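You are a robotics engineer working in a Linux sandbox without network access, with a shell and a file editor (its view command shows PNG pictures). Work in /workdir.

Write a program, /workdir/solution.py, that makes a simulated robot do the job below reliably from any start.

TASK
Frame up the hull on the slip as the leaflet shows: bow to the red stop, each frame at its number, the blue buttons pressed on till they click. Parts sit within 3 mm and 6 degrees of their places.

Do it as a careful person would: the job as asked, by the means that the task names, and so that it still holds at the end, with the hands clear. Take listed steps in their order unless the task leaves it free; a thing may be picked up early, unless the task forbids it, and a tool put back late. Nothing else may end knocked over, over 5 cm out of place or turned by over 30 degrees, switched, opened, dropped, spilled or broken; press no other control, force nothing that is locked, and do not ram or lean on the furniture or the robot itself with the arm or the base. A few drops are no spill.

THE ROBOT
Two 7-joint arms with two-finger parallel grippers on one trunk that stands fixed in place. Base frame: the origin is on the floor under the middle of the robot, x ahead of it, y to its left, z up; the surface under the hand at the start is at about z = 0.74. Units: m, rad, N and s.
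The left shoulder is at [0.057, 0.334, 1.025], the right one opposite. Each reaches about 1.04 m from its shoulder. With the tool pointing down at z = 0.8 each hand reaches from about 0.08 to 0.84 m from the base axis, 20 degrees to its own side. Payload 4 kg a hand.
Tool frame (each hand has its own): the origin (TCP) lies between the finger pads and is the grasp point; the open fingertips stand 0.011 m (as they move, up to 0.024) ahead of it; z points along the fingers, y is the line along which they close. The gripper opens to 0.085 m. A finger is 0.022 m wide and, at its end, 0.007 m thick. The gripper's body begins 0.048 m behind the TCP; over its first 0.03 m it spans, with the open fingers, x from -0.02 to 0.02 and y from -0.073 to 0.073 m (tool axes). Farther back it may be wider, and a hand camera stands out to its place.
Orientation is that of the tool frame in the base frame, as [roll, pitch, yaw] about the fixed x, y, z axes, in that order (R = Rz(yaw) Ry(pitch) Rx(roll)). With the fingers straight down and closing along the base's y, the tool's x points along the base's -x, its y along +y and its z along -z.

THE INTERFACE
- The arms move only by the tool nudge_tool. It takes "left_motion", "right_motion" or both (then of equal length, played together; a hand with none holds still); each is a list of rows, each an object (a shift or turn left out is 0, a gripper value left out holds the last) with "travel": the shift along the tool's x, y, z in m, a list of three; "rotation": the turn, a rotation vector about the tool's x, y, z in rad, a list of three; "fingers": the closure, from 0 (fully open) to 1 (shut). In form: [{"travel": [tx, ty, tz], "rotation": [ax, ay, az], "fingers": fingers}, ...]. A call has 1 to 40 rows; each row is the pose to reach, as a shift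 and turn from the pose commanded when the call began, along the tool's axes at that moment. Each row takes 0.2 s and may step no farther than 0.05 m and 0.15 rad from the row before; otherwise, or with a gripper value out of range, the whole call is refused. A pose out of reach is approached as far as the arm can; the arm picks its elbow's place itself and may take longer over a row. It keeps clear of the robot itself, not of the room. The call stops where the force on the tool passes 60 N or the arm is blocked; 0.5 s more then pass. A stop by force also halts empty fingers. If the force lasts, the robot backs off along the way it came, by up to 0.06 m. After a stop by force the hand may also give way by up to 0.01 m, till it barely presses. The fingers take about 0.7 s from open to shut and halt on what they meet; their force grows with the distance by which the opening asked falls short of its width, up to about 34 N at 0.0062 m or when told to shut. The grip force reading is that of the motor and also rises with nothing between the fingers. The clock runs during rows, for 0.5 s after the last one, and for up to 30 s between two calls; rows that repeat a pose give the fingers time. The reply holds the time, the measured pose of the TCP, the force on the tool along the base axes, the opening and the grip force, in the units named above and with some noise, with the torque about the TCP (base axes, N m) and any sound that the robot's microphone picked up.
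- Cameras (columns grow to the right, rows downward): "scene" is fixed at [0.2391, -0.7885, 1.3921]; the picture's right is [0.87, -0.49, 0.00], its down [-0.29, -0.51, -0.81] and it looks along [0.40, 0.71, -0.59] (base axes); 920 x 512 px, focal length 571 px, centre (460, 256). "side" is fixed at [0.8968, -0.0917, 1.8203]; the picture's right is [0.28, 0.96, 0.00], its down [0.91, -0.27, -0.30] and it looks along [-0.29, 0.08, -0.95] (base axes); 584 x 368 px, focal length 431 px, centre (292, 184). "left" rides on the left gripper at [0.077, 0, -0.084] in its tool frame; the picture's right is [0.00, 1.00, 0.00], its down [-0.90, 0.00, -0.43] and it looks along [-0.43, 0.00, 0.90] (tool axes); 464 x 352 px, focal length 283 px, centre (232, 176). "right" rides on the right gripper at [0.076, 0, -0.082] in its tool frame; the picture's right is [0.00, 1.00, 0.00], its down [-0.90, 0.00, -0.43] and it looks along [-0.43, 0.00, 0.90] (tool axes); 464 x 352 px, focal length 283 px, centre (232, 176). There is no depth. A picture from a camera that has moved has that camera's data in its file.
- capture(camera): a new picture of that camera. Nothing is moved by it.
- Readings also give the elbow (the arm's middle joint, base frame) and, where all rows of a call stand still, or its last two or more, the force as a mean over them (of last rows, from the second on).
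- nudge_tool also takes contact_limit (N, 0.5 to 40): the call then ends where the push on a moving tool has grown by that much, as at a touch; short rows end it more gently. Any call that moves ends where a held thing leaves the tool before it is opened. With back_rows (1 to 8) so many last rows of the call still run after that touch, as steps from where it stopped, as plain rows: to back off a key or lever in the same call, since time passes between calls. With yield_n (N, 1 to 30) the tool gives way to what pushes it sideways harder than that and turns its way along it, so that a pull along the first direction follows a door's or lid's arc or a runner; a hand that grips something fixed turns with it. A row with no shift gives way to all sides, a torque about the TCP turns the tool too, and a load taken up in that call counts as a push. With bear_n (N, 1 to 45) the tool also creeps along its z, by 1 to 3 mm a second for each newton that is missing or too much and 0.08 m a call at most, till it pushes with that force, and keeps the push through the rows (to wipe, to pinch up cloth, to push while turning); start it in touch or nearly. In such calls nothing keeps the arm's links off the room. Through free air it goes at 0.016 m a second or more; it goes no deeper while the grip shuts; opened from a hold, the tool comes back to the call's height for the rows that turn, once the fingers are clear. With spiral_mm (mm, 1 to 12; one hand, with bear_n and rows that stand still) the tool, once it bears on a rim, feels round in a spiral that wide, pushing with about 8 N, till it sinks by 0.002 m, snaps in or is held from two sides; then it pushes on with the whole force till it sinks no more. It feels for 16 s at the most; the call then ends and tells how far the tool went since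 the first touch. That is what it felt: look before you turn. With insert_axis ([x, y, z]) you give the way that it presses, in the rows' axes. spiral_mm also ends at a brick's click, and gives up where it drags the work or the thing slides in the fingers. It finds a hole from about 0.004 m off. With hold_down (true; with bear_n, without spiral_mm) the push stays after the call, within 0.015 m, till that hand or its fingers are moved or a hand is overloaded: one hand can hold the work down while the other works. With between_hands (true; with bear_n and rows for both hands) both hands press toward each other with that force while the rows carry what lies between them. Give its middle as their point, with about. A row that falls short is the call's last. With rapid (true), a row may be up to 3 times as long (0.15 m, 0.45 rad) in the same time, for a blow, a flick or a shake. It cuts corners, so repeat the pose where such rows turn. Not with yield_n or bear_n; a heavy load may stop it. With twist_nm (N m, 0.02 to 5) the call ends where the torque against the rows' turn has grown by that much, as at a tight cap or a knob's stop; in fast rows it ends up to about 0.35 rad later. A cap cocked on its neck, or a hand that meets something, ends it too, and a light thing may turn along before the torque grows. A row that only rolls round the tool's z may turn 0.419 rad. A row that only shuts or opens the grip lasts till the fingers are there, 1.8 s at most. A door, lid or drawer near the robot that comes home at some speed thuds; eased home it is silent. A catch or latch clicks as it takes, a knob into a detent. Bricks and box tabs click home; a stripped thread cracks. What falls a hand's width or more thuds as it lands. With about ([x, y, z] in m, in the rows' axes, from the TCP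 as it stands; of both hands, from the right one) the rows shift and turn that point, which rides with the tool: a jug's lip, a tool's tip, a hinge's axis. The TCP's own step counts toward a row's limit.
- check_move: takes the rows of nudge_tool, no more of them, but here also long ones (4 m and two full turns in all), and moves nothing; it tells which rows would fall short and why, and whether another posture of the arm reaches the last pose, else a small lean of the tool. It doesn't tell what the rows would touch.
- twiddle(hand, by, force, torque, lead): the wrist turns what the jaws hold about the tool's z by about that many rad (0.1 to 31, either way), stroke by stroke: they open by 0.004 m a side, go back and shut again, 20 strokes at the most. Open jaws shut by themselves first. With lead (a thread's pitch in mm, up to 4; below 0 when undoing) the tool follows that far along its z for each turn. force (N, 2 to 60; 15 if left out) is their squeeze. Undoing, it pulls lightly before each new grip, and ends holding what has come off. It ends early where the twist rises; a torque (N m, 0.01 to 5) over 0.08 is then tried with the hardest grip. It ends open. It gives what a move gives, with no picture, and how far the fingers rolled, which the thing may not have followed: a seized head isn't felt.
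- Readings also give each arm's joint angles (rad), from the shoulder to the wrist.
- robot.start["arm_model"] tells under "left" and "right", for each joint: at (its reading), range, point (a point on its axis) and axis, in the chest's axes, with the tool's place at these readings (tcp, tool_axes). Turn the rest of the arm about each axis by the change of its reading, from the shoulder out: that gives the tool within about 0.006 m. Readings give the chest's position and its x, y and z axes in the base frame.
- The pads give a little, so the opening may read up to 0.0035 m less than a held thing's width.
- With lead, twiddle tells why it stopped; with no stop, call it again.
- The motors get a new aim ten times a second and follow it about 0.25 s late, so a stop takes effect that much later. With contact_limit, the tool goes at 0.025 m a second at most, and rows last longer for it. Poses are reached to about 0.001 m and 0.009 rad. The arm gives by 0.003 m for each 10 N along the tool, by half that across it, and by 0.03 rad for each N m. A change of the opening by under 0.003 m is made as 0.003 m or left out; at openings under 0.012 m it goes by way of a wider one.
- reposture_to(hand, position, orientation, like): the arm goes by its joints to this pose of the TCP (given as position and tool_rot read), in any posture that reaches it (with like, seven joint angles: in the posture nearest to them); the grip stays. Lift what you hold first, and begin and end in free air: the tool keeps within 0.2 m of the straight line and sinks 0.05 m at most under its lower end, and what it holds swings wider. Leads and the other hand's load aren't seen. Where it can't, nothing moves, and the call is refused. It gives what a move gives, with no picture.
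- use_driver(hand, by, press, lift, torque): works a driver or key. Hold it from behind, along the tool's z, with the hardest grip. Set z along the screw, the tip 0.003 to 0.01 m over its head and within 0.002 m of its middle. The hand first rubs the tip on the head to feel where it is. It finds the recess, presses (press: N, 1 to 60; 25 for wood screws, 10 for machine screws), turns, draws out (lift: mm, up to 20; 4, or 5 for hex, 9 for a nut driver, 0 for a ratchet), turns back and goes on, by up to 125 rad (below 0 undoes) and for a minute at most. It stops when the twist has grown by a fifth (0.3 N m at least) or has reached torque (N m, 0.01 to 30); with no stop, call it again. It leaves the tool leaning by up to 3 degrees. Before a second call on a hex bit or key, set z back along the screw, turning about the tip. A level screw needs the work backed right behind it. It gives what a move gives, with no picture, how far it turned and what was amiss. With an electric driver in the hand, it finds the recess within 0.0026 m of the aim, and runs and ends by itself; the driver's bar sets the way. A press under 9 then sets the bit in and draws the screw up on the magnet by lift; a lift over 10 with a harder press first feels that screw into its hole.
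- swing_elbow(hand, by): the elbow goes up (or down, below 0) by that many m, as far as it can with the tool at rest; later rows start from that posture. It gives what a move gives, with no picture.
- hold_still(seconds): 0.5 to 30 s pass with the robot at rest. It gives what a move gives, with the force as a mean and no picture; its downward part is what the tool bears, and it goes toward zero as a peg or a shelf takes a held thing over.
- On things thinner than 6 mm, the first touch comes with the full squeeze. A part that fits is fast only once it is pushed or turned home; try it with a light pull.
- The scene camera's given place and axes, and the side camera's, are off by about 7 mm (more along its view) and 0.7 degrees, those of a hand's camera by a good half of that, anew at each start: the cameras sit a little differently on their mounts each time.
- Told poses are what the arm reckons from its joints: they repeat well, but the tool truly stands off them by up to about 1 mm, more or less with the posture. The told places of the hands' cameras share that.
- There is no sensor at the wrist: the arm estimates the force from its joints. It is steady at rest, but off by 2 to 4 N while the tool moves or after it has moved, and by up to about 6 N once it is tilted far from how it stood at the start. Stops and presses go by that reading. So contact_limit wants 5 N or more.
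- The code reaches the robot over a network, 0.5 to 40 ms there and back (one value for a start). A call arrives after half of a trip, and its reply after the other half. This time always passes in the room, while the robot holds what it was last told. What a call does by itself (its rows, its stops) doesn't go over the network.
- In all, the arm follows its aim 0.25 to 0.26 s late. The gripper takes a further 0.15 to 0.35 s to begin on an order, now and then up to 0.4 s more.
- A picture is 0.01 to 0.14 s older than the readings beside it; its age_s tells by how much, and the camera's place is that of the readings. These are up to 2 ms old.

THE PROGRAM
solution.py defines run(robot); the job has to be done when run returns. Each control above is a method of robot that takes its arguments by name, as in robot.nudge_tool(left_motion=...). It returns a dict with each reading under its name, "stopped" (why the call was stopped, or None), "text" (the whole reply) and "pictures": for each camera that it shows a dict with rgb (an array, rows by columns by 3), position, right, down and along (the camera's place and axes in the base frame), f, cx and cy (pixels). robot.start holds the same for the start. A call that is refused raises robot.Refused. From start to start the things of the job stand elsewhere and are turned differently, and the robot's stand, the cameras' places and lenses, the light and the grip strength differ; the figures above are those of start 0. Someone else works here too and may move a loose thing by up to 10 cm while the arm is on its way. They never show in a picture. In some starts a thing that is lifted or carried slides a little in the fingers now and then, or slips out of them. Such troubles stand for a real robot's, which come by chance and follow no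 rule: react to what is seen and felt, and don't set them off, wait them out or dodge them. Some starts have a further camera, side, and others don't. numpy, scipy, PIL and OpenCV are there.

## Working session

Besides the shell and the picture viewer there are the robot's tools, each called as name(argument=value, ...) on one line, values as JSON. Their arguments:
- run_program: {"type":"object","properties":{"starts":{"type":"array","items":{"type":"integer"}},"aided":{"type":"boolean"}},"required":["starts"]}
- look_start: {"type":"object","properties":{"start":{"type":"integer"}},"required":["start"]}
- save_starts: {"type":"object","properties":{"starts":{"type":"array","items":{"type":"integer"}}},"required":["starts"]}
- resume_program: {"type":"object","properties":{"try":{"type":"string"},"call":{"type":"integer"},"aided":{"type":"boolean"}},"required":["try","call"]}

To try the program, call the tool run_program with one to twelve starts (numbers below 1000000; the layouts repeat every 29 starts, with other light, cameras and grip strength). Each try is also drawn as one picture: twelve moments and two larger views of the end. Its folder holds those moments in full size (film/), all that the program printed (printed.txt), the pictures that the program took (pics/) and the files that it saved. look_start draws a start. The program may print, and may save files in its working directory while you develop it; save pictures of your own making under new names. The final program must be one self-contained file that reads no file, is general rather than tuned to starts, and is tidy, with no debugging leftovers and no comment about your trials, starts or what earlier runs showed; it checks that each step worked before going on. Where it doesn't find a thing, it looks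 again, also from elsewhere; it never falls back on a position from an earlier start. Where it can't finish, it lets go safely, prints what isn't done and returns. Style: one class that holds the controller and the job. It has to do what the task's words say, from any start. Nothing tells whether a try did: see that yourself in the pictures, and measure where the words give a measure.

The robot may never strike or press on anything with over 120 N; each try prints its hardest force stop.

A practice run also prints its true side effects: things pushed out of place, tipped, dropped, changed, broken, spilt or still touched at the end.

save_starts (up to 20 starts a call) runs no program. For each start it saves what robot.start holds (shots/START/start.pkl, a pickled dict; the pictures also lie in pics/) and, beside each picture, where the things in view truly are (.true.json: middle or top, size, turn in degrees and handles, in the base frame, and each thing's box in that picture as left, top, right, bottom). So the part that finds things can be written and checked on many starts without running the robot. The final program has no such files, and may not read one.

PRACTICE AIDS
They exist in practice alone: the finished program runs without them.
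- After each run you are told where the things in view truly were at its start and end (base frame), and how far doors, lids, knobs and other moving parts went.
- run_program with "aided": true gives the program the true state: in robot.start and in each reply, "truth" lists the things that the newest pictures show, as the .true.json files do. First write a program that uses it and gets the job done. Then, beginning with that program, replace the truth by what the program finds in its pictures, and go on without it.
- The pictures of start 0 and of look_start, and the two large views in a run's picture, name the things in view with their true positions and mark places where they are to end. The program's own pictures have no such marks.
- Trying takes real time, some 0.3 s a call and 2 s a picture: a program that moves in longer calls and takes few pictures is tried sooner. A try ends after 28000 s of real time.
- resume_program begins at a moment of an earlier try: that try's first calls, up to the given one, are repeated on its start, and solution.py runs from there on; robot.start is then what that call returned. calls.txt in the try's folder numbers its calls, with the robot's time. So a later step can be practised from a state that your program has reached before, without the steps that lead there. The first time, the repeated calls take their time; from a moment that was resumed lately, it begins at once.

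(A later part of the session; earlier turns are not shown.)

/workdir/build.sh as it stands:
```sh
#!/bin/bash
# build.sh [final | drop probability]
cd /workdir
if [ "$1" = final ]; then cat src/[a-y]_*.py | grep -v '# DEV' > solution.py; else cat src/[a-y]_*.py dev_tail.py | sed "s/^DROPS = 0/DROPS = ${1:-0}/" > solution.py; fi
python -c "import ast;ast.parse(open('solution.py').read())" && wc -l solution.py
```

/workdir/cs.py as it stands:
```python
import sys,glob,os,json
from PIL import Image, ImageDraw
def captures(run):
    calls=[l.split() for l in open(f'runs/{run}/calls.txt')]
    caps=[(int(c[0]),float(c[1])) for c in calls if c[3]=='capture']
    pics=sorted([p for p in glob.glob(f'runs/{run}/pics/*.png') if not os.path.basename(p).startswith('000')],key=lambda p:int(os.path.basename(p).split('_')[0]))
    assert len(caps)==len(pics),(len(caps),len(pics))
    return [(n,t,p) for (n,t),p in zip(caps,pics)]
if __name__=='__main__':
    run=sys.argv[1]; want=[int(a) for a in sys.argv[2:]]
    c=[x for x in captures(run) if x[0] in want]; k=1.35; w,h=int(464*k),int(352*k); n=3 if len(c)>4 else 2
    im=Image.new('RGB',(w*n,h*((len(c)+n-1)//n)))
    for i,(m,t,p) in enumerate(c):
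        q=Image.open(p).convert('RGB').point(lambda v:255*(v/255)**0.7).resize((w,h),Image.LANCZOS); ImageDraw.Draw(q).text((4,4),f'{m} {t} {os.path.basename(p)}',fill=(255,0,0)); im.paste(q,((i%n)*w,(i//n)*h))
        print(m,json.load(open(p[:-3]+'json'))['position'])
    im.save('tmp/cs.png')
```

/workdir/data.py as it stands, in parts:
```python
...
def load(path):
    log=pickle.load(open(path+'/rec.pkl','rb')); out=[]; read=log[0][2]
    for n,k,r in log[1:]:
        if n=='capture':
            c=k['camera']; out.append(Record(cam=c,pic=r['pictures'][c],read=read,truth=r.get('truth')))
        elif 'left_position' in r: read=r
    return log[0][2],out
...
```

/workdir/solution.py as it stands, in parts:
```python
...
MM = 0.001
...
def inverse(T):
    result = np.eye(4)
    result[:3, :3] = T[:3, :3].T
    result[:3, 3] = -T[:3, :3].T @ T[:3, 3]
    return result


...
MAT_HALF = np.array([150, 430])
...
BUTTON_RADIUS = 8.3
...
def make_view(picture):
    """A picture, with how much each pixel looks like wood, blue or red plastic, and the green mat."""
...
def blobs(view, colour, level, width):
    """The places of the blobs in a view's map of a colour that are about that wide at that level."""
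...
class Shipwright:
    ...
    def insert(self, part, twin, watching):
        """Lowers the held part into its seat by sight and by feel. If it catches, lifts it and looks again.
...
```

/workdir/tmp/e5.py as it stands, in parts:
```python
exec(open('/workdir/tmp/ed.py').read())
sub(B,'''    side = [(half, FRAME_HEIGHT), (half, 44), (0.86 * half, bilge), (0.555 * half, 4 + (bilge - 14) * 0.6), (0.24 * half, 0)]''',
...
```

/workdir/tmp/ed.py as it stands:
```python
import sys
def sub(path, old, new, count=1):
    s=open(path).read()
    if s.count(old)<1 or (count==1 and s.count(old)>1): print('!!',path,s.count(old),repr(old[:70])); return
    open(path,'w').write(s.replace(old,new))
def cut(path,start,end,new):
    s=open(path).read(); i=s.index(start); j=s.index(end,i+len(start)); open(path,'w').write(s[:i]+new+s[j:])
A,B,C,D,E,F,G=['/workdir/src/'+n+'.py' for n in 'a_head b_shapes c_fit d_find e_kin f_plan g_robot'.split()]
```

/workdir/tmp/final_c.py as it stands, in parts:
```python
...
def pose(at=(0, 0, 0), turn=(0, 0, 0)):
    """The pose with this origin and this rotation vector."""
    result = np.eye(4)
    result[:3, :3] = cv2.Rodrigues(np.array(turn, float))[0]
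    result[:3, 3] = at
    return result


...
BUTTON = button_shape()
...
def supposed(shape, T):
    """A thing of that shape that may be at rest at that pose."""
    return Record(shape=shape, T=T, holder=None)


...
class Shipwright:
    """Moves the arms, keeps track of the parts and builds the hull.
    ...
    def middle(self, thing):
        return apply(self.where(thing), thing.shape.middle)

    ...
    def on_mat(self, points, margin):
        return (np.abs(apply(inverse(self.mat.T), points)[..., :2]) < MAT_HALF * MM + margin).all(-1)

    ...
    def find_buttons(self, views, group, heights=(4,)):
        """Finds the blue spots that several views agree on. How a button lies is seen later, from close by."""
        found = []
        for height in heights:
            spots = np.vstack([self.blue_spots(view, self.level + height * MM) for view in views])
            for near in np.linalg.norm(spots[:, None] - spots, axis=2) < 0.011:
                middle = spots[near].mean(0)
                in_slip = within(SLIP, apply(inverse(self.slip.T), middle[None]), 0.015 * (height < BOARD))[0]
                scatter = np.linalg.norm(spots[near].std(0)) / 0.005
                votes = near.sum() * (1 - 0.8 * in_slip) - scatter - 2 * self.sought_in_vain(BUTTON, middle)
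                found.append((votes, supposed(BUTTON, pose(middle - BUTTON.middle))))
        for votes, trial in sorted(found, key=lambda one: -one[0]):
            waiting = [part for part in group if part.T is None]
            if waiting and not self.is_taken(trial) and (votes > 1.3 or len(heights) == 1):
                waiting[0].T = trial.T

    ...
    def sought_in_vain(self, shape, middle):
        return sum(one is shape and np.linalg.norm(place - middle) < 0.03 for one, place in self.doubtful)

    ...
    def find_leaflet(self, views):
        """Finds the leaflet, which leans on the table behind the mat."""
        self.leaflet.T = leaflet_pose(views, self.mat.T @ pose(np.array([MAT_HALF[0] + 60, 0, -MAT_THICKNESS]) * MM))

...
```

```bash
cd /workdir && cat > tmp/bs.py <<'EOF'
import sys,pickle,json,glob
sys.path.insert(0,'/workdir')
import numpy as np
from PIL import Image
from solution import *
from cs import captures
np.set_printoptions(precision=3,suppress=True,linewidth=150)
run,mx,my=sys.argv[1],float(sys.argv[2]),float(sys.argv[3])
ranges=[tuple(map(float,a.split('-'))) for a in sys.argv[4:]]
for n,t,p in captures(run):
    if any(a<=t<=b for a,b in ranges):
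        j=json.load(open(p[:-3]+'json')); j['rgb']=np.array(Image.open(p).convert('RGB'))
        v=make_view(j); v.chain=[inverse(v.told)]; v.hidden=np.zeros(j['rgb'].shape[:2],np.uint8)
        s=blobs(v,v.blue,0.752,2*BUTTON_RADIUS*MM)
        s=s[(np.abs(s[:,:2]-(mx,my))<MAT_HALF*MM+0.15).all(1)]
        s=s[s[:,0]<mx+0.17]
        print(n,int(t),p.split('_')[-1][0],np.array(j['position']),[list(np.round(x[:2],3).tolist()) for x in s])
EOF
python tmp/bs.py 041_start1060 0.515 0.115 0-110 1300-1450 1505-1565 1620-1680
```

```text
4 16 l [0.621 0.216 1.103] [[0.235, 0.45]]
7 23 l [0.521 0.245 1.103] [[0.246, 0.563]]
10 33 l [0.5   0.635 1.103] [[0.284, 0.307], [0.26, 0.258]]
14 44 r [0.62  0.018 1.103] [[0.385, -0.276]]
17 51 r [ 0.519 -0.013  1.103] [[0.381, -0.28], [0.489, -0.309]]
20 60 r [ 0.5   -0.402  1.103] [[0.502, -0.312], [0.394, -0.284]]
24 81 l [0.623 0.172 0.984] []
28 88 l [0.58  0.101 0.984] []
33 99 l [0.579 0.241 0.984] []
647 1308 l [0.158 0.712 1.031] [[0.585, 0.515], [0.606, 0.515], [0.638, 0.483], [0.66, 0.439], [0.65, 0.421], [0.671, 0.39], [0.662, 0.37]]
650 1312 l [0.322 0.711 1.031] []
653 1316 l [0.403 0.567 1.031] []
656 1320 l [0.319 0.425 1.031] []
659 1331 l [0.074 0.571 1.031] [[0.233, 0.662], [0.265, 0.682], [0.277, 0.662], [0.542, 0.363]]
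662 1340 l [0.382 0.661 0.948] []
665 1344 l [0.282 0.522 0.948] []
668 1347 l [0.355 0.575 0.949] []
672 1353 l [0.397 0.661 1.031] []
675 1358 l [0.313 0.519 1.031] []
678 1370 l [0.068 0.665 1.031] [[0.527, 0.455], [0.547, 0.28]]
684 1390 r [0.262 0.268 1.031] [[0.315, 0.535]]
689 1404 l [0.611 0.213 1.102] [[0.282, 0.47], [0.231, 0.444]]
692 1411 l [0.515 0.247 1.102] [[0.271, 0.535]]
695 1421 l [0.495 0.629 1.102] []
699 1432 r [0.615 0.015 1.102] [[0.538, -0.023]]
702 1439 r [ 0.514 -0.015  1.102] [[0.563, -0.02], [0.489, -0.308]]
705 1448 r [ 0.494 -0.406  1.102] [[0.502, -0.312], [0.588, 0.103]]
737 1513 l [0.11  0.505 1.031] [[0.245, 0.663], [0.577, 0.294], [0.613, 0.098]]
740 1520 l [0.611 0.213 1.102] [[0.303, 0.532], [0.231, 0.445]]
743 1527 l [0.515 0.247 1.102] []
746 1536 l [0.495 0.63  1.102] []
750 1547 r [0.614 0.015 1.102] [[0.538, -0.023]]
753 1554 r [ 0.513 -0.015  1.102] [[0.564, -0.02], [0.489, -0.309]]
756 1563 r [ 0.494 -0.405  1.103] [[0.502, -0.312], [0.589, 0.105]]
788 1628 l [0.133 0.543 1.031] [[0.262, 0.688], [0.677, 0.117]]
791 1635 l [0.611 0.213 1.102] [[0.309, 0.532], [0.232, 0.451]]
794 1642 l [0.515 0.247 1.102] [[0.278, 0.525], [0.261, 0.545]]
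797 1652 l [0.495 0.629 1.102] []
801 1663 r [0.614 0.015 1.103] [[0.538, -0.023]]
804 1670 r [ 0.514 -0.015  1.102] [[0.564, -0.02], [0.489, -0.308]]
807 1679 r [ 0.494 -0.406  1.102] [[0.502, -0.311], [0.588, 0.103]]
```

```bash
cd /workdir && python - <<'EOF'
exec(open('/workdir/tmp/ed.py').read())
sub(G,'''                votes = near.sum() * (1 - 0.8 * in_slip) - scatter - 2 * self.sought_in_vain(BUTTON, middle)
                found.append((votes, supposed(BUTTON, pose(middle - BUTTON.middle))))
''','''                doubt = 2 * self.sought_in_vain(BUTTON, middle) + 0.5 * (not self.on_mat(middle, 0.04))
                votes = near.sum() * (1 - 0.8 * in_slip) - scatter - doubt
                found.append((votes, supposed(BUTTON, pose(middle - BUTTON.middle))))
''')
EOF
./build.sh final && python lint.py && diff tmp/final_c.py solution.py
cat > tmp/bs2.py <<'EOF'
import sys,pickle,json,glob,importlib.util
sys.path.insert(0,'/workdir')
import numpy as np
from PIL import Image
from cs import captures
np.set_printoptions(precision=3,suppress=True,linewidth=150)
start=pickle.load(open(sorted(glob.glob('shots/*/start.pkl'))[0],'rb'))
for name in ('tmp/final_c.py','solution.py'):
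    sp=importlib.util.spec_from_file_location('m',name); S=importlib.util.module_from_spec(sp); sp.loader.exec_module(S)
    for run,mat,slip,span in (('041_start1060',(0.515,0.115),(0.56,0.113,88),(0,100)),('041_start1057',(0.515,-0.035),(0.587,-0.035,-90),(0,100)),('041_start1058',(0.515,0.015),(0.587,0.015,-90),(0,100)),('040_start1046',(0.565,0.065),(0.637,0.065,-90),(0,100))):
        w=S.Shipwright(S.Record(start=start)); w.mat.T=S.pose((*mat,0.748)); w.slip.T=S.pose((*slip[:2],0.768),(0,0,slip[2]*S.DEG))
        views=[]
        for n,t,p in captures(run):
            if span[0]<=t<=span[1]:
                j=json.load(open(p[:-3]+'json')); j['rgb']=np.array(Image.open(p).convert('RGB'))
                v=S.make_view(j); v.chain=[S.inverse(v.told)]; v.hidden=np.zeros(j['rgb'].shape[:2],np.uint8); views.append(v)
        w.find_leaflet(views); w.find_buttons(views,w.parts[-2:])
        print(name,run,[w.middle(b)[:2] for b in w.parts[-2:]])
EOF
python tmp/bs2.py; python cs.py 041_start1053 380 390 391 443
```

```text
2306 solution.py
unused function run
unused global run
missing attributes set()
1473c1473,1474
<                 votes = near.sum() * (1 - 0.8 * in_slip) - scatter - 2 * self.sought_in_vain(BUTTON, middle)
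---
>                 doubt = 2 * self.sought_in_vain(BUTTON, middle) + 0.5 * (not self.on_mat(middle, 0.04))
>                 votes = near.sum() * (1 - 0.8 * in_slip) - scatter - doubt
tmp/final_c.py 041_start1060 [array([ 0.383, -0.278]), array([0.235, 0.45 ])]
tmp/final_c.py 041_start1057 [array([ 0.356, -0.232]), array([ 0.369, -0.345])]
tmp/final_c.py 041_start1058 [array([ 0.384, -0.184]), array([ 0.352, -0.296])]
tmp/final_c.py 040_start1046 [array([ 0.441, -0.286]), array([0.312, 0.283])]
solution.py 041_start1060 [array([ 0.383, -0.278]), array([ 0.489, -0.309])]
solution.py 041_start1057 [array([ 0.356, -0.232]), array([ 0.369, -0.345])]
solution.py 041_start1058 [array([ 0.384, -0.184]), array([ 0.352, -0.296])]
solution.py 040_start1046 [array([ 0.441, -0.286]), array([ 0.445, -0.269])]
380 [0.5894, -0.01, 0.9641]
390 [0.5902, -0.0093, 0.9854]
391 [0.3338, -0.0243, 1.0419]
443 [0.638, 0.1424, 0.9848]
```

View /workdir/tmp/cs.png

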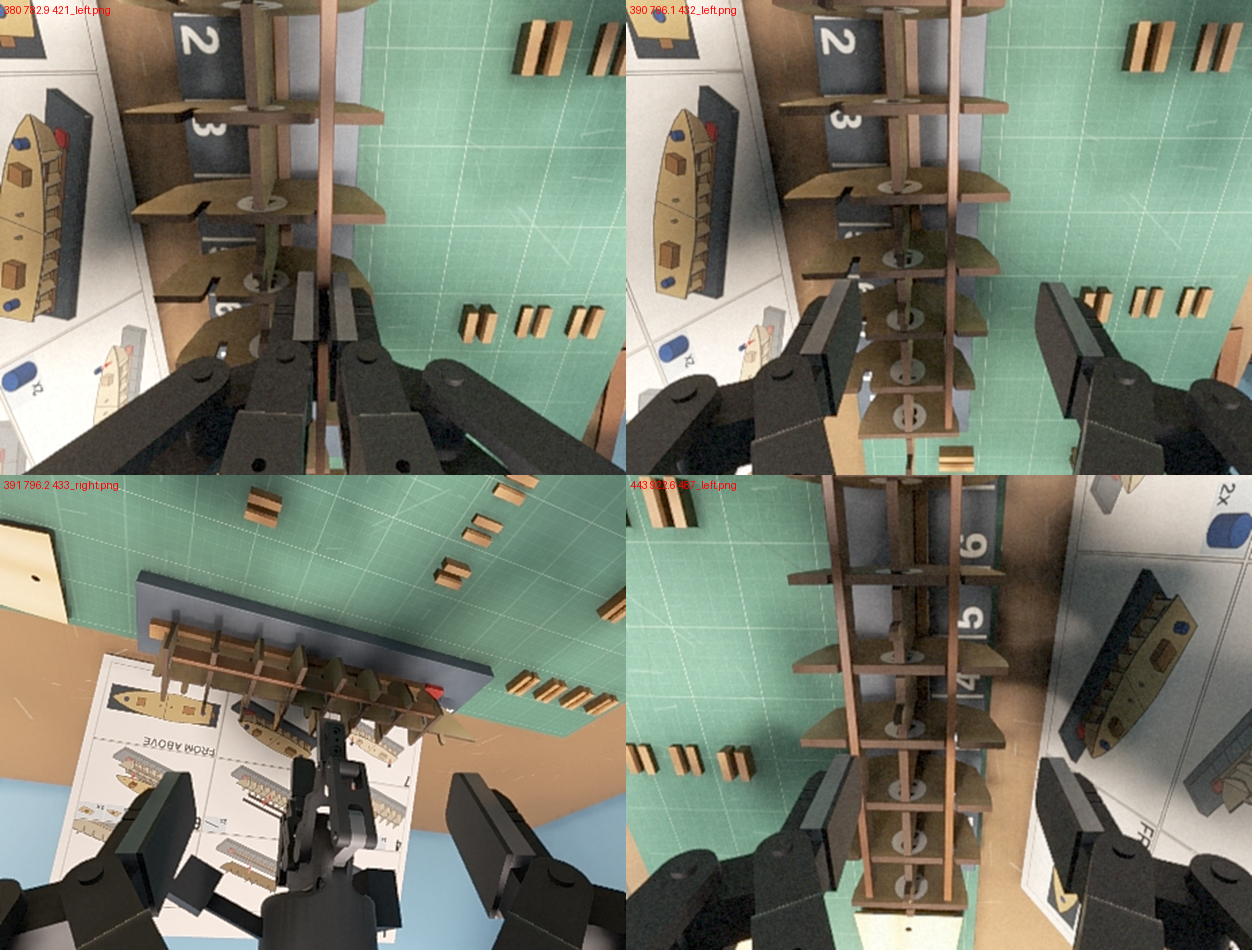

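```bash
cd /workdir && cp solution.py tmp/final_d.py && diff tmp/final_c.py solution.py; python lint.py; wc -l solution.py
```

```text
1473c1473,1474
<                 votes = near.sum() * (1 - 0.8 * in_slip) - scatter - 2 * self.sought_in_vain(BUTTON, middle)
---
>                 doubt = 2 * self.sought_in_vain(BUTTON, middle) + 0.5 * (not self.on_mat(middle, 0.04))
>                 votes = near.sum() * (1 - 0.8 * in_slip) - scatter - doubt
unused function run
unused global run
missing attributes set()
2306 solution.py
```

run_program(starts=[1061,1062,1063,1064,1065,1066,1067,1068,1069,1070])

```text
start 1061: the program ran to its end; ended at 1596 s after 773 calls; force stops 0; side effects: none; picture: runs/042_start1061/film.png
truly, at the start (base frame, m): building slip middle [0.567, 0.037, 0.763], turned 81.0 degrees; keel middle [0.429, 0.012, 0.785], turned -90.0 degrees; hull frame middle [0.403, 0.364, 0.773], turned -90.0 degrees; hull frame middle [0.527, 0.321, 0.773], turned -90.0 degrees; hull frame middle [0.403, 0.278, 0.773], turned -90.0 degrees; hull frame middle [0.527, 0.407, 0.773], turned -90.0 degrees; hull frame middle [0.527, 0.278, 0.773], turned -90.0 degrees; hull frame middle [0.403, 0.321, 0.773], turned -90.0 degrees; hull frame middle [0.527, 0.364, 0.773], turned -90.0 degrees; hull frame middle [0.403, 0.407, 0.773], turned -90.0 degrees; stringer middle [0.353, 0.02, 0.756], turned -90.0 degrees; stringer middle [0.389, 0.02, 0.756], turned -90.0 degrees; aft deck middle [0.423, -0.303, 0.765], turned -90.0 degrees; fore deck middle [0.553, -0.307, 0.765], turned -90.0 degrees; deck button middle [0.335, -0.252, 0.755], turned -150.0 degrees; deck button middle [0.307, -0.355, 0.748], turned -82.0 degrees
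truly, at the end (base frame, m): building slip middle [0.567, 0.037, 0.763], turned 81.0 degrees; keel middle [0.568, 0.044, 0.805], turned 81.0 degrees; hull frame middle [0.543, -0.114, 0.805], turned -99.0 degrees; hull frame middle [0.549, -0.076, 0.805], turned -99.0 degrees; hull frame middle [0.555, -0.039, 0.805], turned -99.0 degrees; hull frame middle [0.561, -0.001, 0.805], turned -99.0 degrees; hull frame middle [0.567, 0.036, 0.805], turned -99.0 degrees; hull frame middle [0.573, 0.074, 0.805], turned -99.0 degrees; hull frame middle [0.579, 0.111, 0.805], turned -99.0 degrees; hull frame middle [0.585, 0.149, 0.805], turned -99.0 degrees; stringer middle [0.54, 0.021, 0.822], turned -99.0 degrees; stringer middle [0.588, 0.014, 0.822], turned -99.0 degrees; aft deck middle [0.555, -0.044, 0.839], turned 81.0 degrees; fore deck middle [0.58, 0.124, 0.839], turned 81.0 degrees; deck button middle [0.588, 0.168, 0.842], turned -138.0 degrees; deck button middle [0.546, -0.095, 0.842], turned -141.0 degrees
fit_in keel: it slipped out of the fingers
fit_in fore deck: it slipped out of the fingers
The hull is framed up.

start 1062: the program ran to its end; ended at 1400 s after 705 calls; force stops 0; side effects: none; picture: runs/042_start1062/film.png
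truly, at the start (base frame, m): building slip middle [0.576, -0.057, 0.763], turned -90.0 degrees; keel middle [0.429, -0.088, 0.785], turned -90.0 degrees; hull frame middle [0.403, 0.264, 0.773], turned -90.0 degrees; hull frame middle [0.527, 0.221, 0.773], turned -90.0 degrees; hull frame middle [0.403, 0.178, 0.773], turned -90.0 degrees; hull frame middle [0.527, 0.307, 0.773], turned -90.0 degrees; hull frame middle [0.527, 0.178, 0.773], turned -90.0 degrees; hull frame middle [0.403, 0.221, 0.773], turned -90.0 degrees; hull frame middle [0.527, 0.264, 0.773], turned -90.0 degrees; hull frame middle [0.403, 0.307, 0.773], turned -90.0 degrees; stringer middle [0.338, -0.112, 0.756], turned 89.0 degrees; stringer middle [0.389, -0.08, 0.756], turned -90.0 degrees; aft deck middle [0.423, -0.403, 0.765], turned -90.0 degrees; fore deck middle [0.604, -0.43, 0.761], turned -50.0 degrees; deck button middle [0.297, -0.45, 0.748], turned 85.0 degrees; deck button middle [0.3, -0.476, 0.748], turned -94.0 degrees
truly, at the end (base frame, m): building slip middle [0.576, -0.057, 0.763], turned -90.0 degrees; keel middle [0.576, -0.065, 0.805], turned -90.0 degrees; hull frame middle [0.576, 0.095, 0.805], turned -90.0 degrees; hull frame middle [0.576, 0.057, 0.805], turned -91.0 degrees; hull frame middle [0.576, 0.019, 0.805], turned -91.0 degrees; hull frame middle [0.576, -0.019, 0.805], turned -91.0 degrees; hull frame middle [0.576, -0.057, 0.805], turned -91.0 degrees; hull frame middle [0.576, -0.095, 0.805], turned -90.0 degrees; hull frame middle [0.576, -0.133, 0.805], turned -90.0 degrees; hull frame middle [0.576, -0.171, 0.805], turned 90.0 degrees; stringer middle [0.6, -0.038, 0.822], turned 90.0 degrees; stringer middle [0.552, -0.038, 0.822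], turned -90.0 degrees; aft deck middle [0.577, 0.023, 0.839], turned -90.0 degrees; fore deck middle [0.576, -0.146, 0.839], turned -90.0 degrees; deck button middle [0.576, -0.19, 0.842], turned -98.0 degrees; deck button middle [0.576, 0.076, 0.842], turned -18.0 degrees
fit_in aft button: it slipped out of the fingers
The hull is framed up.

start 1063: the program ran to its end; ended at 1284 s after 640 calls; force stops 0; side effects: none; picture: runs/042_start1063/film.png
truly, at the start (base frame, m): building slip middle [0.637, 0.015, 0.763], turned -90.0 degrees; keel middle [0.529, 0.012, 0.785], turned -90.0 degrees; hull frame middle [0.503, 0.364, 0.773], turned -90.0 degrees; hull frame middle [0.627, 0.321, 0.773], turned -90.0 degrees; hull frame middle [0.503, 0.278, 0.773], turned -90.0 degrees; hull frame middle [0.627, 0.407, 0.773], turned -90.0 degrees; hull frame middle [0.627, 0.278, 0.773], turned -90.0 degrees; hull frame middle [0.503, 0.321, 0.773], turned -90.0 degrees; hull frame middle [0.627, 0.364, 0.773], turned -90.0 degrees; hull frame middle [0.503, 0.407, 0.773], turned -90.0 degrees; stringer middle [0.427, -0.04, 0.756], turned 80.0 degrees; stringer middle [0.489, 0.02, 0.756], turned -90.0 degrees; aft deck middle [0.468, -0.239, 0.763], turned 0.0 degrees; fore deck middle [0.695, -0.316, 0.763], turned 101.0 degrees; deck button middle [0.422, -0.358, 0.755], turned -22.0 degrees; deck button middle [0.509, -0.414, 0.755], turned -146.0 degrees
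truly, at the end (base frame, m): building slip middle [0.637, 0.015, 0.763], turned -90.0 degrees; keel middle [0.637, 0.008, 0.805], turned -90.0 degrees; hull frame middle [0.637, 0.168, 0.805], turned -90.0 degrees; hull frame middle [0.637, 0.13, 0.805], turned -90.0 degrees; hull frame middle [0.637, 0.092, 0.805], turned -90.0 degrees; hull frame middle [0.637, 0.054, 0.805], turned -90.0 degrees; hull frame middle [0.637, 0.016, 0.805], turned -91.0 degrees; hull frame middle [0.637, -0.022, 0.805], turned -92.0 degrees; hull frame middle [0.637, -0.06, 0.805], turned -90.0 degrees; hull frame middle [0.637, -0.098, 0.805], turned -90.0 degrees; stringer middle [0.613, 0.035, 0.822], turned 90.0 degrees; stringer middle [0.66, 0.034, 0.822], turned -90.0 degrees; aft deck middle [0.637, 0.097, 0.839], turned -91.0 degrees; fore deck middle [0.637, -0.072, 0.839], turned -89.0 degrees; deck button middle [0.637, 0.149, 0.842], turned 32.0 degrees; deck button middle [0.637, -0.117, 0.842], turned -155.0 degrees
fit_in frame 2: it slipped out of the fingers
The hull is framed up.

start 1064: the program ran to its end; ended at 1211 s after 629 calls; force stops 0; side effects: none; picture: runs/042_start1064/film.png
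truly, at the start (base frame, m): building slip middle [0.587, 0.065, 0.763], turned -90.0 degrees; keel middle [0.479, 0.062, 0.785], turned -90.0 degrees; hull frame middle [0.453, 0.414, 0.773], turned -90.0 degrees; hull frame middle [0.577, 0.371, 0.773], turned -90.0 degrees; hull frame middle [0.453, 0.328, 0.773], turned -90.0 degrees; hull frame middle [0.577, 0.457, 0.773], turned -90.0 degrees; hull frame middle [0.577, 0.328, 0.773], turned -90.0 degrees; hull frame middle [0.453, 0.371, 0.773], turned -90.0 degrees; hull frame middle [0.577, 0.414, 0.773], turned -90.0 degrees; hull frame middle [0.453, 0.457, 0.773], turned -90.0 degrees; stringer middle [0.382, 0.248, 0.756], turned 91.0 degrees; stringer middle [0.439, 0.07, 0.756], turned -90.0 degrees; aft deck middle [0.473, -0.253, 0.765], turned -90.0 degrees; fore deck middle [0.653, -0.261, 0.762], turned -99.0 degrees; deck button middle [0.418, -0.148, 0.755], turned 27.0 degrees; deck button middle [0.379, -0.227, 0.755], turned 84.0 degrees
truly, at the end (base frame, m): building slip middle [0.587, 0.065, 0.763], turned -90.0 degrees; keel middle [0.587, 0.057, 0.805], turned -90.0 degrees; hull frame middle [0.587, 0.217, 0.805], turned -90.0 degrees; hull frame middle [0.587, 0.179, 0.805], turned -90.0 degrees; hull frame middle [0.587, 0.141, 0.805], turned -90.0 degrees; hull frame middle [0.587, 0.103, 0.805], turned -90.0 degrees; hull frame middle [0.587, 0.065, 0.805], turned -90.0 degrees; hull frame middle [0.587, 0.027, 0.805], turned -89.0 degrees; hull frame middle [0.587, -0.011, 0.805], turned -90.0 degrees; hull frame middle [0.587, -0.049, 0.805], turned -90.0 degrees; stringer middle [0.611, 0.084, 0.822], turned 90.0 degrees; stringer middle [0.563, 0.084, 0.822], turned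 -90.0 degrees; aft deck middle [0.588, 0.146, 0.839], turned -90.0 degrees; fore deck middle [0.586, -0.023, 0.839], turned -90.0 degrees; deck button middle [0.587, 0.198, 0.842], turned 46.0 degrees; deck button middle [0.587, -0.068, 0.842], turned 115.0 degrees
The hull is framed up.

start 1065: the program ran to its end; ended at 1290 s after 666 calls; force stops 0; side effects: none; picture: runs/042_start1065/film.png
truly, at the start (base frame, m): building slip middle [0.637, 0.065, 0.763], turned -90.0 degrees; keel middle [0.529, 0.062, 0.785], turned -90.0 degrees; hull frame middle [0.503, 0.414, 0.773], turned -90.0 degrees; hull frame middle [0.627, 0.371, 0.773], turned -90.0 degrees; hull frame middle [0.503, 0.328, 0.773], turned -90.0 degrees; hull frame middle [0.627, 0.457, 0.773], turned -90.0 degrees; hull frame middle [0.627, 0.328, 0.773], turned -90.0 degrees; hull frame middle [0.503, 0.371, 0.773], turned -90.0 degrees; hull frame middle [0.627, 0.414, 0.773], turned -90.0 degrees; hull frame middle [0.503, 0.457, 0.773], turned -90.0 degrees; stringer middle [0.422, 0.212, 0.756], turned 84.0 degrees; stringer middle [0.489, 0.07, 0.756], turned -90.0 degrees; aft deck middle [0.523, -0.253, 0.765], turned -90.0 degrees; fore deck middle [0.671, -0.333, 0.761], turned -108.0 degrees; deck button middle [0.402, -0.255, 0.748], turned -48.0 degrees; deck button middle [0.412, -0.374, 0.747], turned -117.0 degrees
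truly, at the end (base frame, m): building slip middle [0.637, 0.065, 0.763], turned -90.0 degrees; keel middle [0.637, 0.057, 0.805], turned -90.0 degrees; hull frame middle [0.637, 0.216, 0.805], turned -90.0 degrees; hull frame middle [0.637, 0.179, 0.805], turned -91.0 degrees; hull frame middle [0.637, 0.14, 0.805], turned -91.0 degrees; hull frame middle [0.637, 0.102, 0.805], turned -91.0 degrees; hull frame middle [0.637, 0.064, 0.805], turned -91.0 degrees; hull frame middle [0.637, 0.026, 0.805], turned -91.0 degrees; hull frame middle [0.637, -0.012, 0.805], turned -91.0 degrees; stringer middle [0.661, 0.083, 0.822], turned 90.0 degrees; stringer middle [0.613, 0.084, 0.822], turned -90.0 degrees; aft deck middle [0.637, 0.145, 0.839], turned -91.0 degrees; fore deck middle [0.636, -0.024, 0.839], turned -90.0 degrees; deck button middle [0.637, 0.198, 0.842], turned 57.0 degrees; deck button middle [0.637, -0.068, 0.842], turned -119.0 degrees; tray middle [0.66, -0.56, 0.755], turned -90.0 degrees
The hull is framed up.

start 1066: the program ran to its end; ended at 1308 s after 654 calls; force stops 0; side effects: none; picture: runs/042_start1066/film.png
truly, at the start (base frame, m): building slip middle [0.537, 0.115, 0.763], turned -90.0 degrees; keel middle [0.429, 0.112, 0.785], turned -90.0 degrees; hull frame middle [0.403, 0.464, 0.773], turned -90.0 degrees; hull frame middle [0.527, 0.421, 0.773], turned -90.0 degrees; hull frame middle [0.403, 0.378, 0.773], turned -90.0 degrees; hull frame middle [0.527, 0.507, 0.773], turned -90.0 degrees; hull frame middle [0.527, 0.378, 0.773], turned -90.0 degrees; hull frame middle [0.403, 0.421, 0.773], turned -90.0 degrees; hull frame middle [0.527, 0.464, 0.773], turned -90.0 degrees; hull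 frame middle [0.403, 0.507, 0.773], turned -90.0 degrees; stringer middle [0.353, 0.12, 0.756], turned -90.0 degrees; stringer middle [0.389, 0.12, 0.756], turned -90.0 degrees; aft deck middle [0.423, -0.203, 0.765], turned -90.0 degrees; fore deck middle [0.584, -0.264, 0.763], turned -88.0 degrees; deck button middle [0.328, -0.128, 0.755], turned 134.0 degrees; deck button middle [0.307, -0.281, 0.747], turned -109.0 degrees
truly, at the end (base frame, m): building slip middle [0.537, 0.115, 0.763], turned -90.0 degrees; keel middle [0.537, 0.107, 0.805], turned -90.0 degrees; hull frame middle [0.537, 0.267, 0.805], turned -90.0 degrees; hull frame middle [0.537, 0.229, 0.805], turned -90.0 degrees; hull frame middle [0.537, 0.191, 0.805], turned -90.0 degrees; hull frame middle [0.537, 0.153, 0.805], turned -90.0 degrees; hull frame middle [0.537, 0.115, 0.805], turned -90.0 degrees; hull frame middle [0.537, 0.077, 0.805], turned -90.0 degrees; hull frame middle [0.537, 0.039, 0.805], turned -91.0 degrees; hull frame middle [0.537, 0.001, 0.805], turned -90.0 degrees; stringer middle [0.561, 0.134, 0.822], turned -90.0 degrees; stringer middle [0.513, 0.134, 0.822], turned -90.0 degrees; aft deck middle [0.537, 0.196, 0.839], turned -90.0 degrees; fore deck middle [0.536, 0.027, 0.839], turned -90.0 degrees; deck button middle [0.537, 0.248, 0.842], turned -137.0 degrees; deck button middle [0.537, -0.018, 0.842], turned -105.0 degrees
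The hull is framed up.

start 1067: the program ran to its end; ended at 1336 s after 652 calls; force stops 0; side effects: none; picture: runs/042_start1067/film.png
truly, at the start (base frame, m): building slip middle [0.637, 0.065, 0.763], turned -90.0 degrees; keel middle [0.529, 0.062, 0.785], turned -90.0 degrees; hull frame middle [0.503, 0.414, 0.773], turned -90.0 degrees; hull frame middle [0.627, 0.371, 0.773], turned -90.0 degrees; hull frame middle [0.503, 0.328, 0.773], turned -90.0 degrees; hull frame middle [0.627, 0.457, 0.773], turned -90.0 degrees; hull frame middle [0.627, 0.328, 0.773], turned -90.0 degrees; hull frame middle [0.503, 0.371, 0.773], turned -90.0 degrees; hull frame middle [0.627, 0.414, 0.773], turned -90.0 degrees; hull frame middle [0.503, 0.457, 0.773], turned -90.0 degrees; stringer middle [0.424, -0.028, 0.756], turned 73.0 degrees; stringer middle [0.489, 0.07, 0.756], turned -90.0 degrees; aft deck middle [0.513, -0.295, 0.765], turned -106.0 degrees; fore deck middle [0.724, -0.258, 0.759], turned 53.0 degrees; deck button middle [0.402, -0.224, 0.748], turned -98.0 degrees; deck button middle [0.405, -0.361, 0.747], turned 141.0 degrees
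truly, at the end (base frame, m): building slip middle [0.637, 0.065, 0.763], turned -90.0 degrees; keel middle [0.637, 0.057, 0.805], turned -90.0 degrees; hull frame middle [0.637, 0.217, 0.805], turned -90.0 degrees; hull frame middle [0.637, 0.18, 0.805], turned -90.0 degrees; hull frame middle [0.637, 0.142, 0.805], turned -90.0 degrees; hull frame middle [0.637, 0.065, 0.805], turned -90.0 degrees; hull frame middle [0.637, 0.028, 0.805], turned -91.0 degrees; hull frame middle [0.637, -0.048, 0.805], turned -90.0 degrees; stringer middle [0.612, 0.085, 0.822], turned 90.0 degrees; stringer middle [0.661, 0.084, 0.822], turned -90.0 degrees; aft deck middle [0.637, 0.146, 0.839], turned -90.0 degrees; fore deck middle [0.637, -0.023, 0.839], turned -90.0 degrees; deck button middle [0.637, -0.068, 0.842], turned -58.0 degrees; deck button middle [0.637, 0.198, 0.842], turned -150.0 degrees; tray middle [0.66, -0.56, 0.755], turned -90.0 degrees; dabber middle [0.67, -0.71, 0.77], turned -90.0 degrees
The hull is framed up.

start 1068: the program ran to its end; ended at 1403 s after 690 calls; force stops 0; side effects: none; picture: runs/042_start1068/film.png
truly, at the start (base frame, m): building slip middle [0.524, 0.063, 0.763], turned 88.0 degrees; keel middle [0.429, 0.012, 0.785], turned -90.0 degrees; hull frame middle [0.403, 0.364, 0.773], turned -90.0 degrees; hull frame middle [0.527, 0.321, 0.773], turned -90.0 degrees; hull frame middle [0.403, 0.278, 0.773], turned -90.0 degrees; hull frame middle [0.527, 0.407, 0.773], turned -90.0 degrees; hull frame middle [0.527, 0.278, 0.773], turned -90.0 degrees; hull frame middle [0.403, 0.321, 0.773], turned -90.0 degrees; hull frame middle [0.527, 0.364, 0.773], turned -90.0 degrees; hull frame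 middle [0.403, 0.407, 0.773], turned -90.0 degrees; stringer middle [0.353, 0.02, 0.756], turned -90.0 degrees; stringer middle [0.389, 0.02, 0.756], turned -90.0 degrees; aft deck middle [0.423, -0.303, 0.765], turned -90.0 degrees; fore deck middle [0.553, -0.307, 0.765], turned -90.0 degrees; deck button middle [0.34, -0.167, 0.755], turned -128.0 degrees; deck button middle [0.324, -0.308, 0.755], turned 127.0 degrees
truly, at the end (base frame, m): building slip middle [0.524, 0.063, 0.763], turned 88.0 degrees; keel middle [0.524, 0.07, 0.805], turned 88.0 degrees; hull frame middle [0.518, -0.089, 0.805], turned -92.0 degrees; hull frame middle [0.52, -0.051, 0.805], turned -91.0 degrees; hull frame middle [0.521, -0.013, 0.805], turned -90.0 degrees; hull frame middle [0.523, 0.024, 0.805], turned -91.0 degrees; hull frame middle [0.524, 0.062, 0.805], turned -91.0 degrees; hull frame middle [0.525, 0.101, 0.805], turned -90.0 degrees; hull frame middle [0.527, 0.138, 0.805], turned -90.0 degrees; hull frame middle [0.528, 0.176, 0.805], turned -92.0 degrees; stringer middle [0.5, 0.043, 0.822], turned -92.0 degrees; stringer middle [0.548, 0.043, 0.822], turned -92.0 degrees; aft deck middle [0.521, -0.019, 0.839], turned 88.0 degrees; fore deck middle [0.527, 0.15, 0.839], turned 88.0 degrees; deck button middle [0.519, -0.07, 0.842], turned -108.0 degrees; deck button middle [0.529, 0.195, 0.842], turned -154.0 degrees
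fit_in port stringer: the fingers met something beside it
The hull is framed up.

start 1069: the program ran to its end; ended at 1334 s after 659 calls; force stops 0; side effects: none; picture: runs/042_start1069/film.png
truly, at the start (base frame, m): building slip middle [0.591, 0.162, 0.763], turned -75.0 degrees; keel middle [0.479, 0.112, 0.785], turned -90.0 degrees; hull frame middle [0.453, 0.464, 0.773], turned -90.0 degrees; hull frame middle [0.577, 0.421, 0.773], turned -90.0 degrees; hull frame middle [0.453, 0.378, 0.773], turned -90.0 degrees; hull frame middle [0.577, 0.507, 0.773], turned -90.0 degrees; hull frame middle [0.577, 0.378, 0.773], turned -90.0 degrees; hull frame middle [0.453, 0.421, 0.773], turned -90.0 degrees; hull frame middle [0.577, 0.464, 0.773], turned -90.0 degrees; hull frame middle [0.453, 0.507, 0.773], turned -90.0 degrees; stringer middle [0.382, 0.161, 0.756], turned 92.0 degrees; stringer middle [0.439, 0.12, 0.756], turned -90.0 degrees; aft deck middle [0.473, -0.203, 0.765], turned -90.0 degrees; fore deck middle [0.661, -0.232, 0.759], turned 61.0 degrees; deck button middle [0.389, -0.18, 0.755], turned -90.0 degrees; deck button middle [0.446, -0.308, 0.755], turned 154.0 degrees
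truly, at the end (base frame, m): building slip middle [0.591, 0.162, 0.763], turned -75.0 degrees; keel middle [0.593, 0.154, 0.805], turned -75.0 degrees; hull frame middle [0.553, 0.308, 0.805], turned -75.0 degrees; hull frame middle [0.562, 0.272, 0.805], turned -75.0 degrees; hull frame middle [0.572, 0.235, 0.805], turned -75.0 degrees; hull frame middle [0.581, 0.198, 0.805], turned -75.0 degrees; hull frame middle [0.591, 0.161, 0.805], turned -75.0 degrees; hull frame middle [0.601, 0.125, 0.805], turned -75.0 degrees; hull frame middle [0.61, 0.088, 0.805], turned -75.0 degrees; hull frame middle [0.62, 0.051, 0.805], turned -76.0 degrees; stringer middle [0.563, 0.172, 0.822], turned 105.0 degrees; stringer middle [0.609, 0.186, 0.822], turned -75.0 degrees; aft deck middle [0.571, 0.24, 0.839], turned -75.0 degrees; fore deck middle [0.613, 0.076, 0.839], turned -75.0 degrees; deck button middle [0.557, 0.29, 0.842], turned -52.0 degrees; deck button middle [0.625, 0.033, 0.842], turned 115.0 degrees
The hull is framed up.

start 1070: the program ran to its end; ended at 1306 s after 678 calls; force stops 0; side effects: none; picture: runs/042_start1070/film.png
truly, at the start (base frame, m): building slip middle [0.495, -0.017, 0.763], turned 93.0 degrees; keel middle [0.379, -0.038, 0.785], turned -90.0 degrees; hull frame middle [0.353, 0.314, 0.773], turned -90.0 degrees; hull frame middle [0.477, 0.271, 0.773], turned -90.0 degrees; hull frame middle [0.353, 0.228, 0.773], turned -90.0 degrees; hull frame middle [0.477, 0.357, 0.773], turned -90.0 degrees; hull frame middle [0.477, 0.228, 0.773], turned -90.0 degrees; hull frame middle [0.353, 0.271, 0.773], turned -90.0 degrees; hull frame middle [0.477, 0.314, 0.773], turned -90.0 degrees;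 hull frame middle [0.353, 0.357, 0.773], turned -90.0 degrees; stringer middle [0.303, -0.03, 0.756], turned -90.0 degrees; stringer middle [0.339, -0.03, 0.756], turned -90.0 degrees; aft deck middle [0.373, -0.353, 0.765], turned -90.0 degrees; fore deck middle [0.502, -0.435, 0.761], turned -91.0 degrees; deck button middle [0.257, -0.334, 0.748], turned -86.0 degrees; deck button middle [0.269, -0.463, 0.755], turned 141.0 degrees
truly, at the end (base frame, m): building slip middle [0.495, -0.017, 0.763], turned 93.0 degrees; keel middle [0.495, -0.009, 0.805], turned 93.0 degrees; hull frame middle [0.504, -0.169, 0.805], turned -87.0 degrees; hull frame middle [0.502, -0.131, 0.805], turned -87.0 degrees; hull frame middle [0.499, -0.093, 0.805], turned -87.0 degrees; hull frame middle [0.497, -0.055, 0.805], turned -87.0 degrees; hull frame middle [0.495, -0.018, 0.805], turned -87.0 degrees; hull frame middle [0.493, 0.02, 0.805], turned -87.0 degrees; hull frame middle [0.491, 0.058, 0.805], turned -87.0 degrees; hull frame middle [0.488, 0.096, 0.805], turned -87.0 degrees; stringer middle [0.472, -0.039, 0.822], turned -87.0 degrees; stringer middle [0.52, -0.035, 0.822], turned -87.0 degrees; aft deck middle [0.5, -0.099, 0.839], turned 93.0 degrees; fore deck middle [0.49, 0.07, 0.839], turned 94.0 degrees; deck button middle [0.487, 0.115, 0.842], turned 75.0 degrees; deck button middle [0.503, -0.15, 0.842], turned 144.0 degrees
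The hull is framed up.
```

```bash
cd /workdir && cat cs.py && for s in 1065 1067; do echo == $s; cat runs/042_start$s/printed.txt; ls runs/042_start$s/pics | grep -v json | tr '\n' ' ' | tail -c 1500; echo; done
```

```text
import sys,glob,os,json
from PIL import Image, ImageDraw
def captures(run):
    calls=[l.split() for l in open(f'runs/{run}/calls.txt')]
    caps=[(int(c[0]),float(c[1])) for c in calls if c[3]=='capture']
    pics=sorted([p for p in glob.glob(f'runs/{run}/pics/*.png') if not os.path.basename(p).startswith('000')],key=lambda p:int(os.path.basename(p).split('_')[0]))
    assert len(caps)==len(pics),(len(caps),len(pics))
    return [(n,t,p) for (n,t),p in zip(caps,pics)]
if __name__=='__main__':
    run=sys.argv[1]; want=[int(a) for a in sys.argv[2:]]
    c=[x for x in captures(run) if x[0] in want]; k=1.35; w,h=int(464*k),int(352*k); n=3 if len(c)>4 else 2
    im=Image.new('RGB',(w*n,h*((len(c)+n-1)//n)))
    for i,(m,t,p) in enumerate(c):
        q=Image.open(p).convert('RGB').point(lambda v:255*(v/255)**0.7).resize((w,h),Image.LANCZOS); ImageDraw.Draw(q).text((4,4),f'{m} {t} {os.path.basename(p)}',fill=(255,0,0)); im.paste(q,((i%n)*w,(i//n)*h))
        print(m,json.load(open(p[:-3]+'json'))['position'])
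    im.save('tmp/cs.png')
== 1065
The hull is framed up.
.png 204_left.png 205_right.png 215_left.png 216_right.png 223_left.png 226_left.png 229_left.png 232_left.png 243_left.png 244_right.png 253_left.png 254_right.png 260_left.png 263_left.png 266_left.png 270_left.png 278_left.png 279_right.png 290_left.png 291_right.png 298_left.png 301_left.png 304_left.png 307_left.png 316_left.png 317_right.png 326_left.png 327_right.png 333_left.png 337_left.png 340_left.png 343_left.png 353_left.png 354_right.png 366_left.png 367_right.png 373_left.png 377_left.png 380_left.png 383_left.png 394_left.png 395_right.png 406_left.png 407_right.png 414_left.png 417_left.png 420_left.png 423_left.png 435_left.png 436_right.png 447_left.png 448_right.png 453_left.png 456_left.png 459_left.png 463_left.png 474_left.png 475_right.png 484_left.png 485_right.png 491_left.png 494_left.png 497_left.png 505_left.png 506_right.png 516_left.png 517_right.png 523_right.png 526_right.png 529_right.png 538_right.png 539_left.png 551_right.png 552_left.png 557_right.png 561_right.png 565_right.png 569_right.png 573_right.png 576_right.png 579_right.png 594_right.png 598_right.png 603_right.png 607_right.png 610_right.png 613_right.png 616_right.png 630_right.png 631_left.png 641_right.png 642_left.png 647_right.png 648_left.png 654_right.png 658_right.png 662_right.png 666_right.png 669_right.png 672_right.png 676_right.png 687_right.png 688_left.png 694_right.png 695_left.png 699_right.png 700_left.png 705_left.png 708_left.png 714_right.png 717_right.png 
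== 1067
The hull is framed up.
ft.png 212_right.png 219_left.png 222_left.png 225_left.png 228_left.png 238_left.png 239_right.png 247_left.png 248_right.png 254_left.png 257_left.png 261_left.png 264_left.png 272_left.png 273_right.png 280_left.png 281_right.png 287_left.png 291_left.png 294_left.png 297_left.png 309_left.png 310_right.png 318_left.png 319_right.png 325_left.png 329_left.png 332_left.png 335_left.png 344_left.png 345_right.png 354_left.png 355_right.png 361_left.png 364_left.png 367_left.png 371_left.png 381_left.png 382_right.png 392_left.png 393_right.png 400_left.png 403_left.png 406_left.png 409_left.png 421_left.png 422_right.png 430_left.png 431_right.png 436_left.png 439_left.png 442_left.png 446_left.png 455_left.png 456_right.png 466_left.png 467_right.png 473_right.png 476_right.png 479_right.png 482_right.png 492_right.png 493_left.png 502_right.png 503_left.png 508_right.png 511_right.png 514_right.png 531_right.png 534_right.png 537_right.png 540_right.png 544_right.png 547_right.png 550_right.png 553_right.png 556_right.png 559_right.png 568_right.png 569_left.png 579_right.png 580_left.png 585_right.png 589_right.png 594_right.png 600_left.png 603_left.png 606_left.png 609_left.png 618_left.png 619_right.png 627_left.png 628_right.png 632_left.png 633_right.png 638_right.png 642_right.png 646_right.png 653_left.png 656_left.png 660_left.png 674_left.png 675_right.png 681_left.png 682_right.png 687_left.png 688_right.png 693_left.png 697_left.png 701_right.png 704_right.png 
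```

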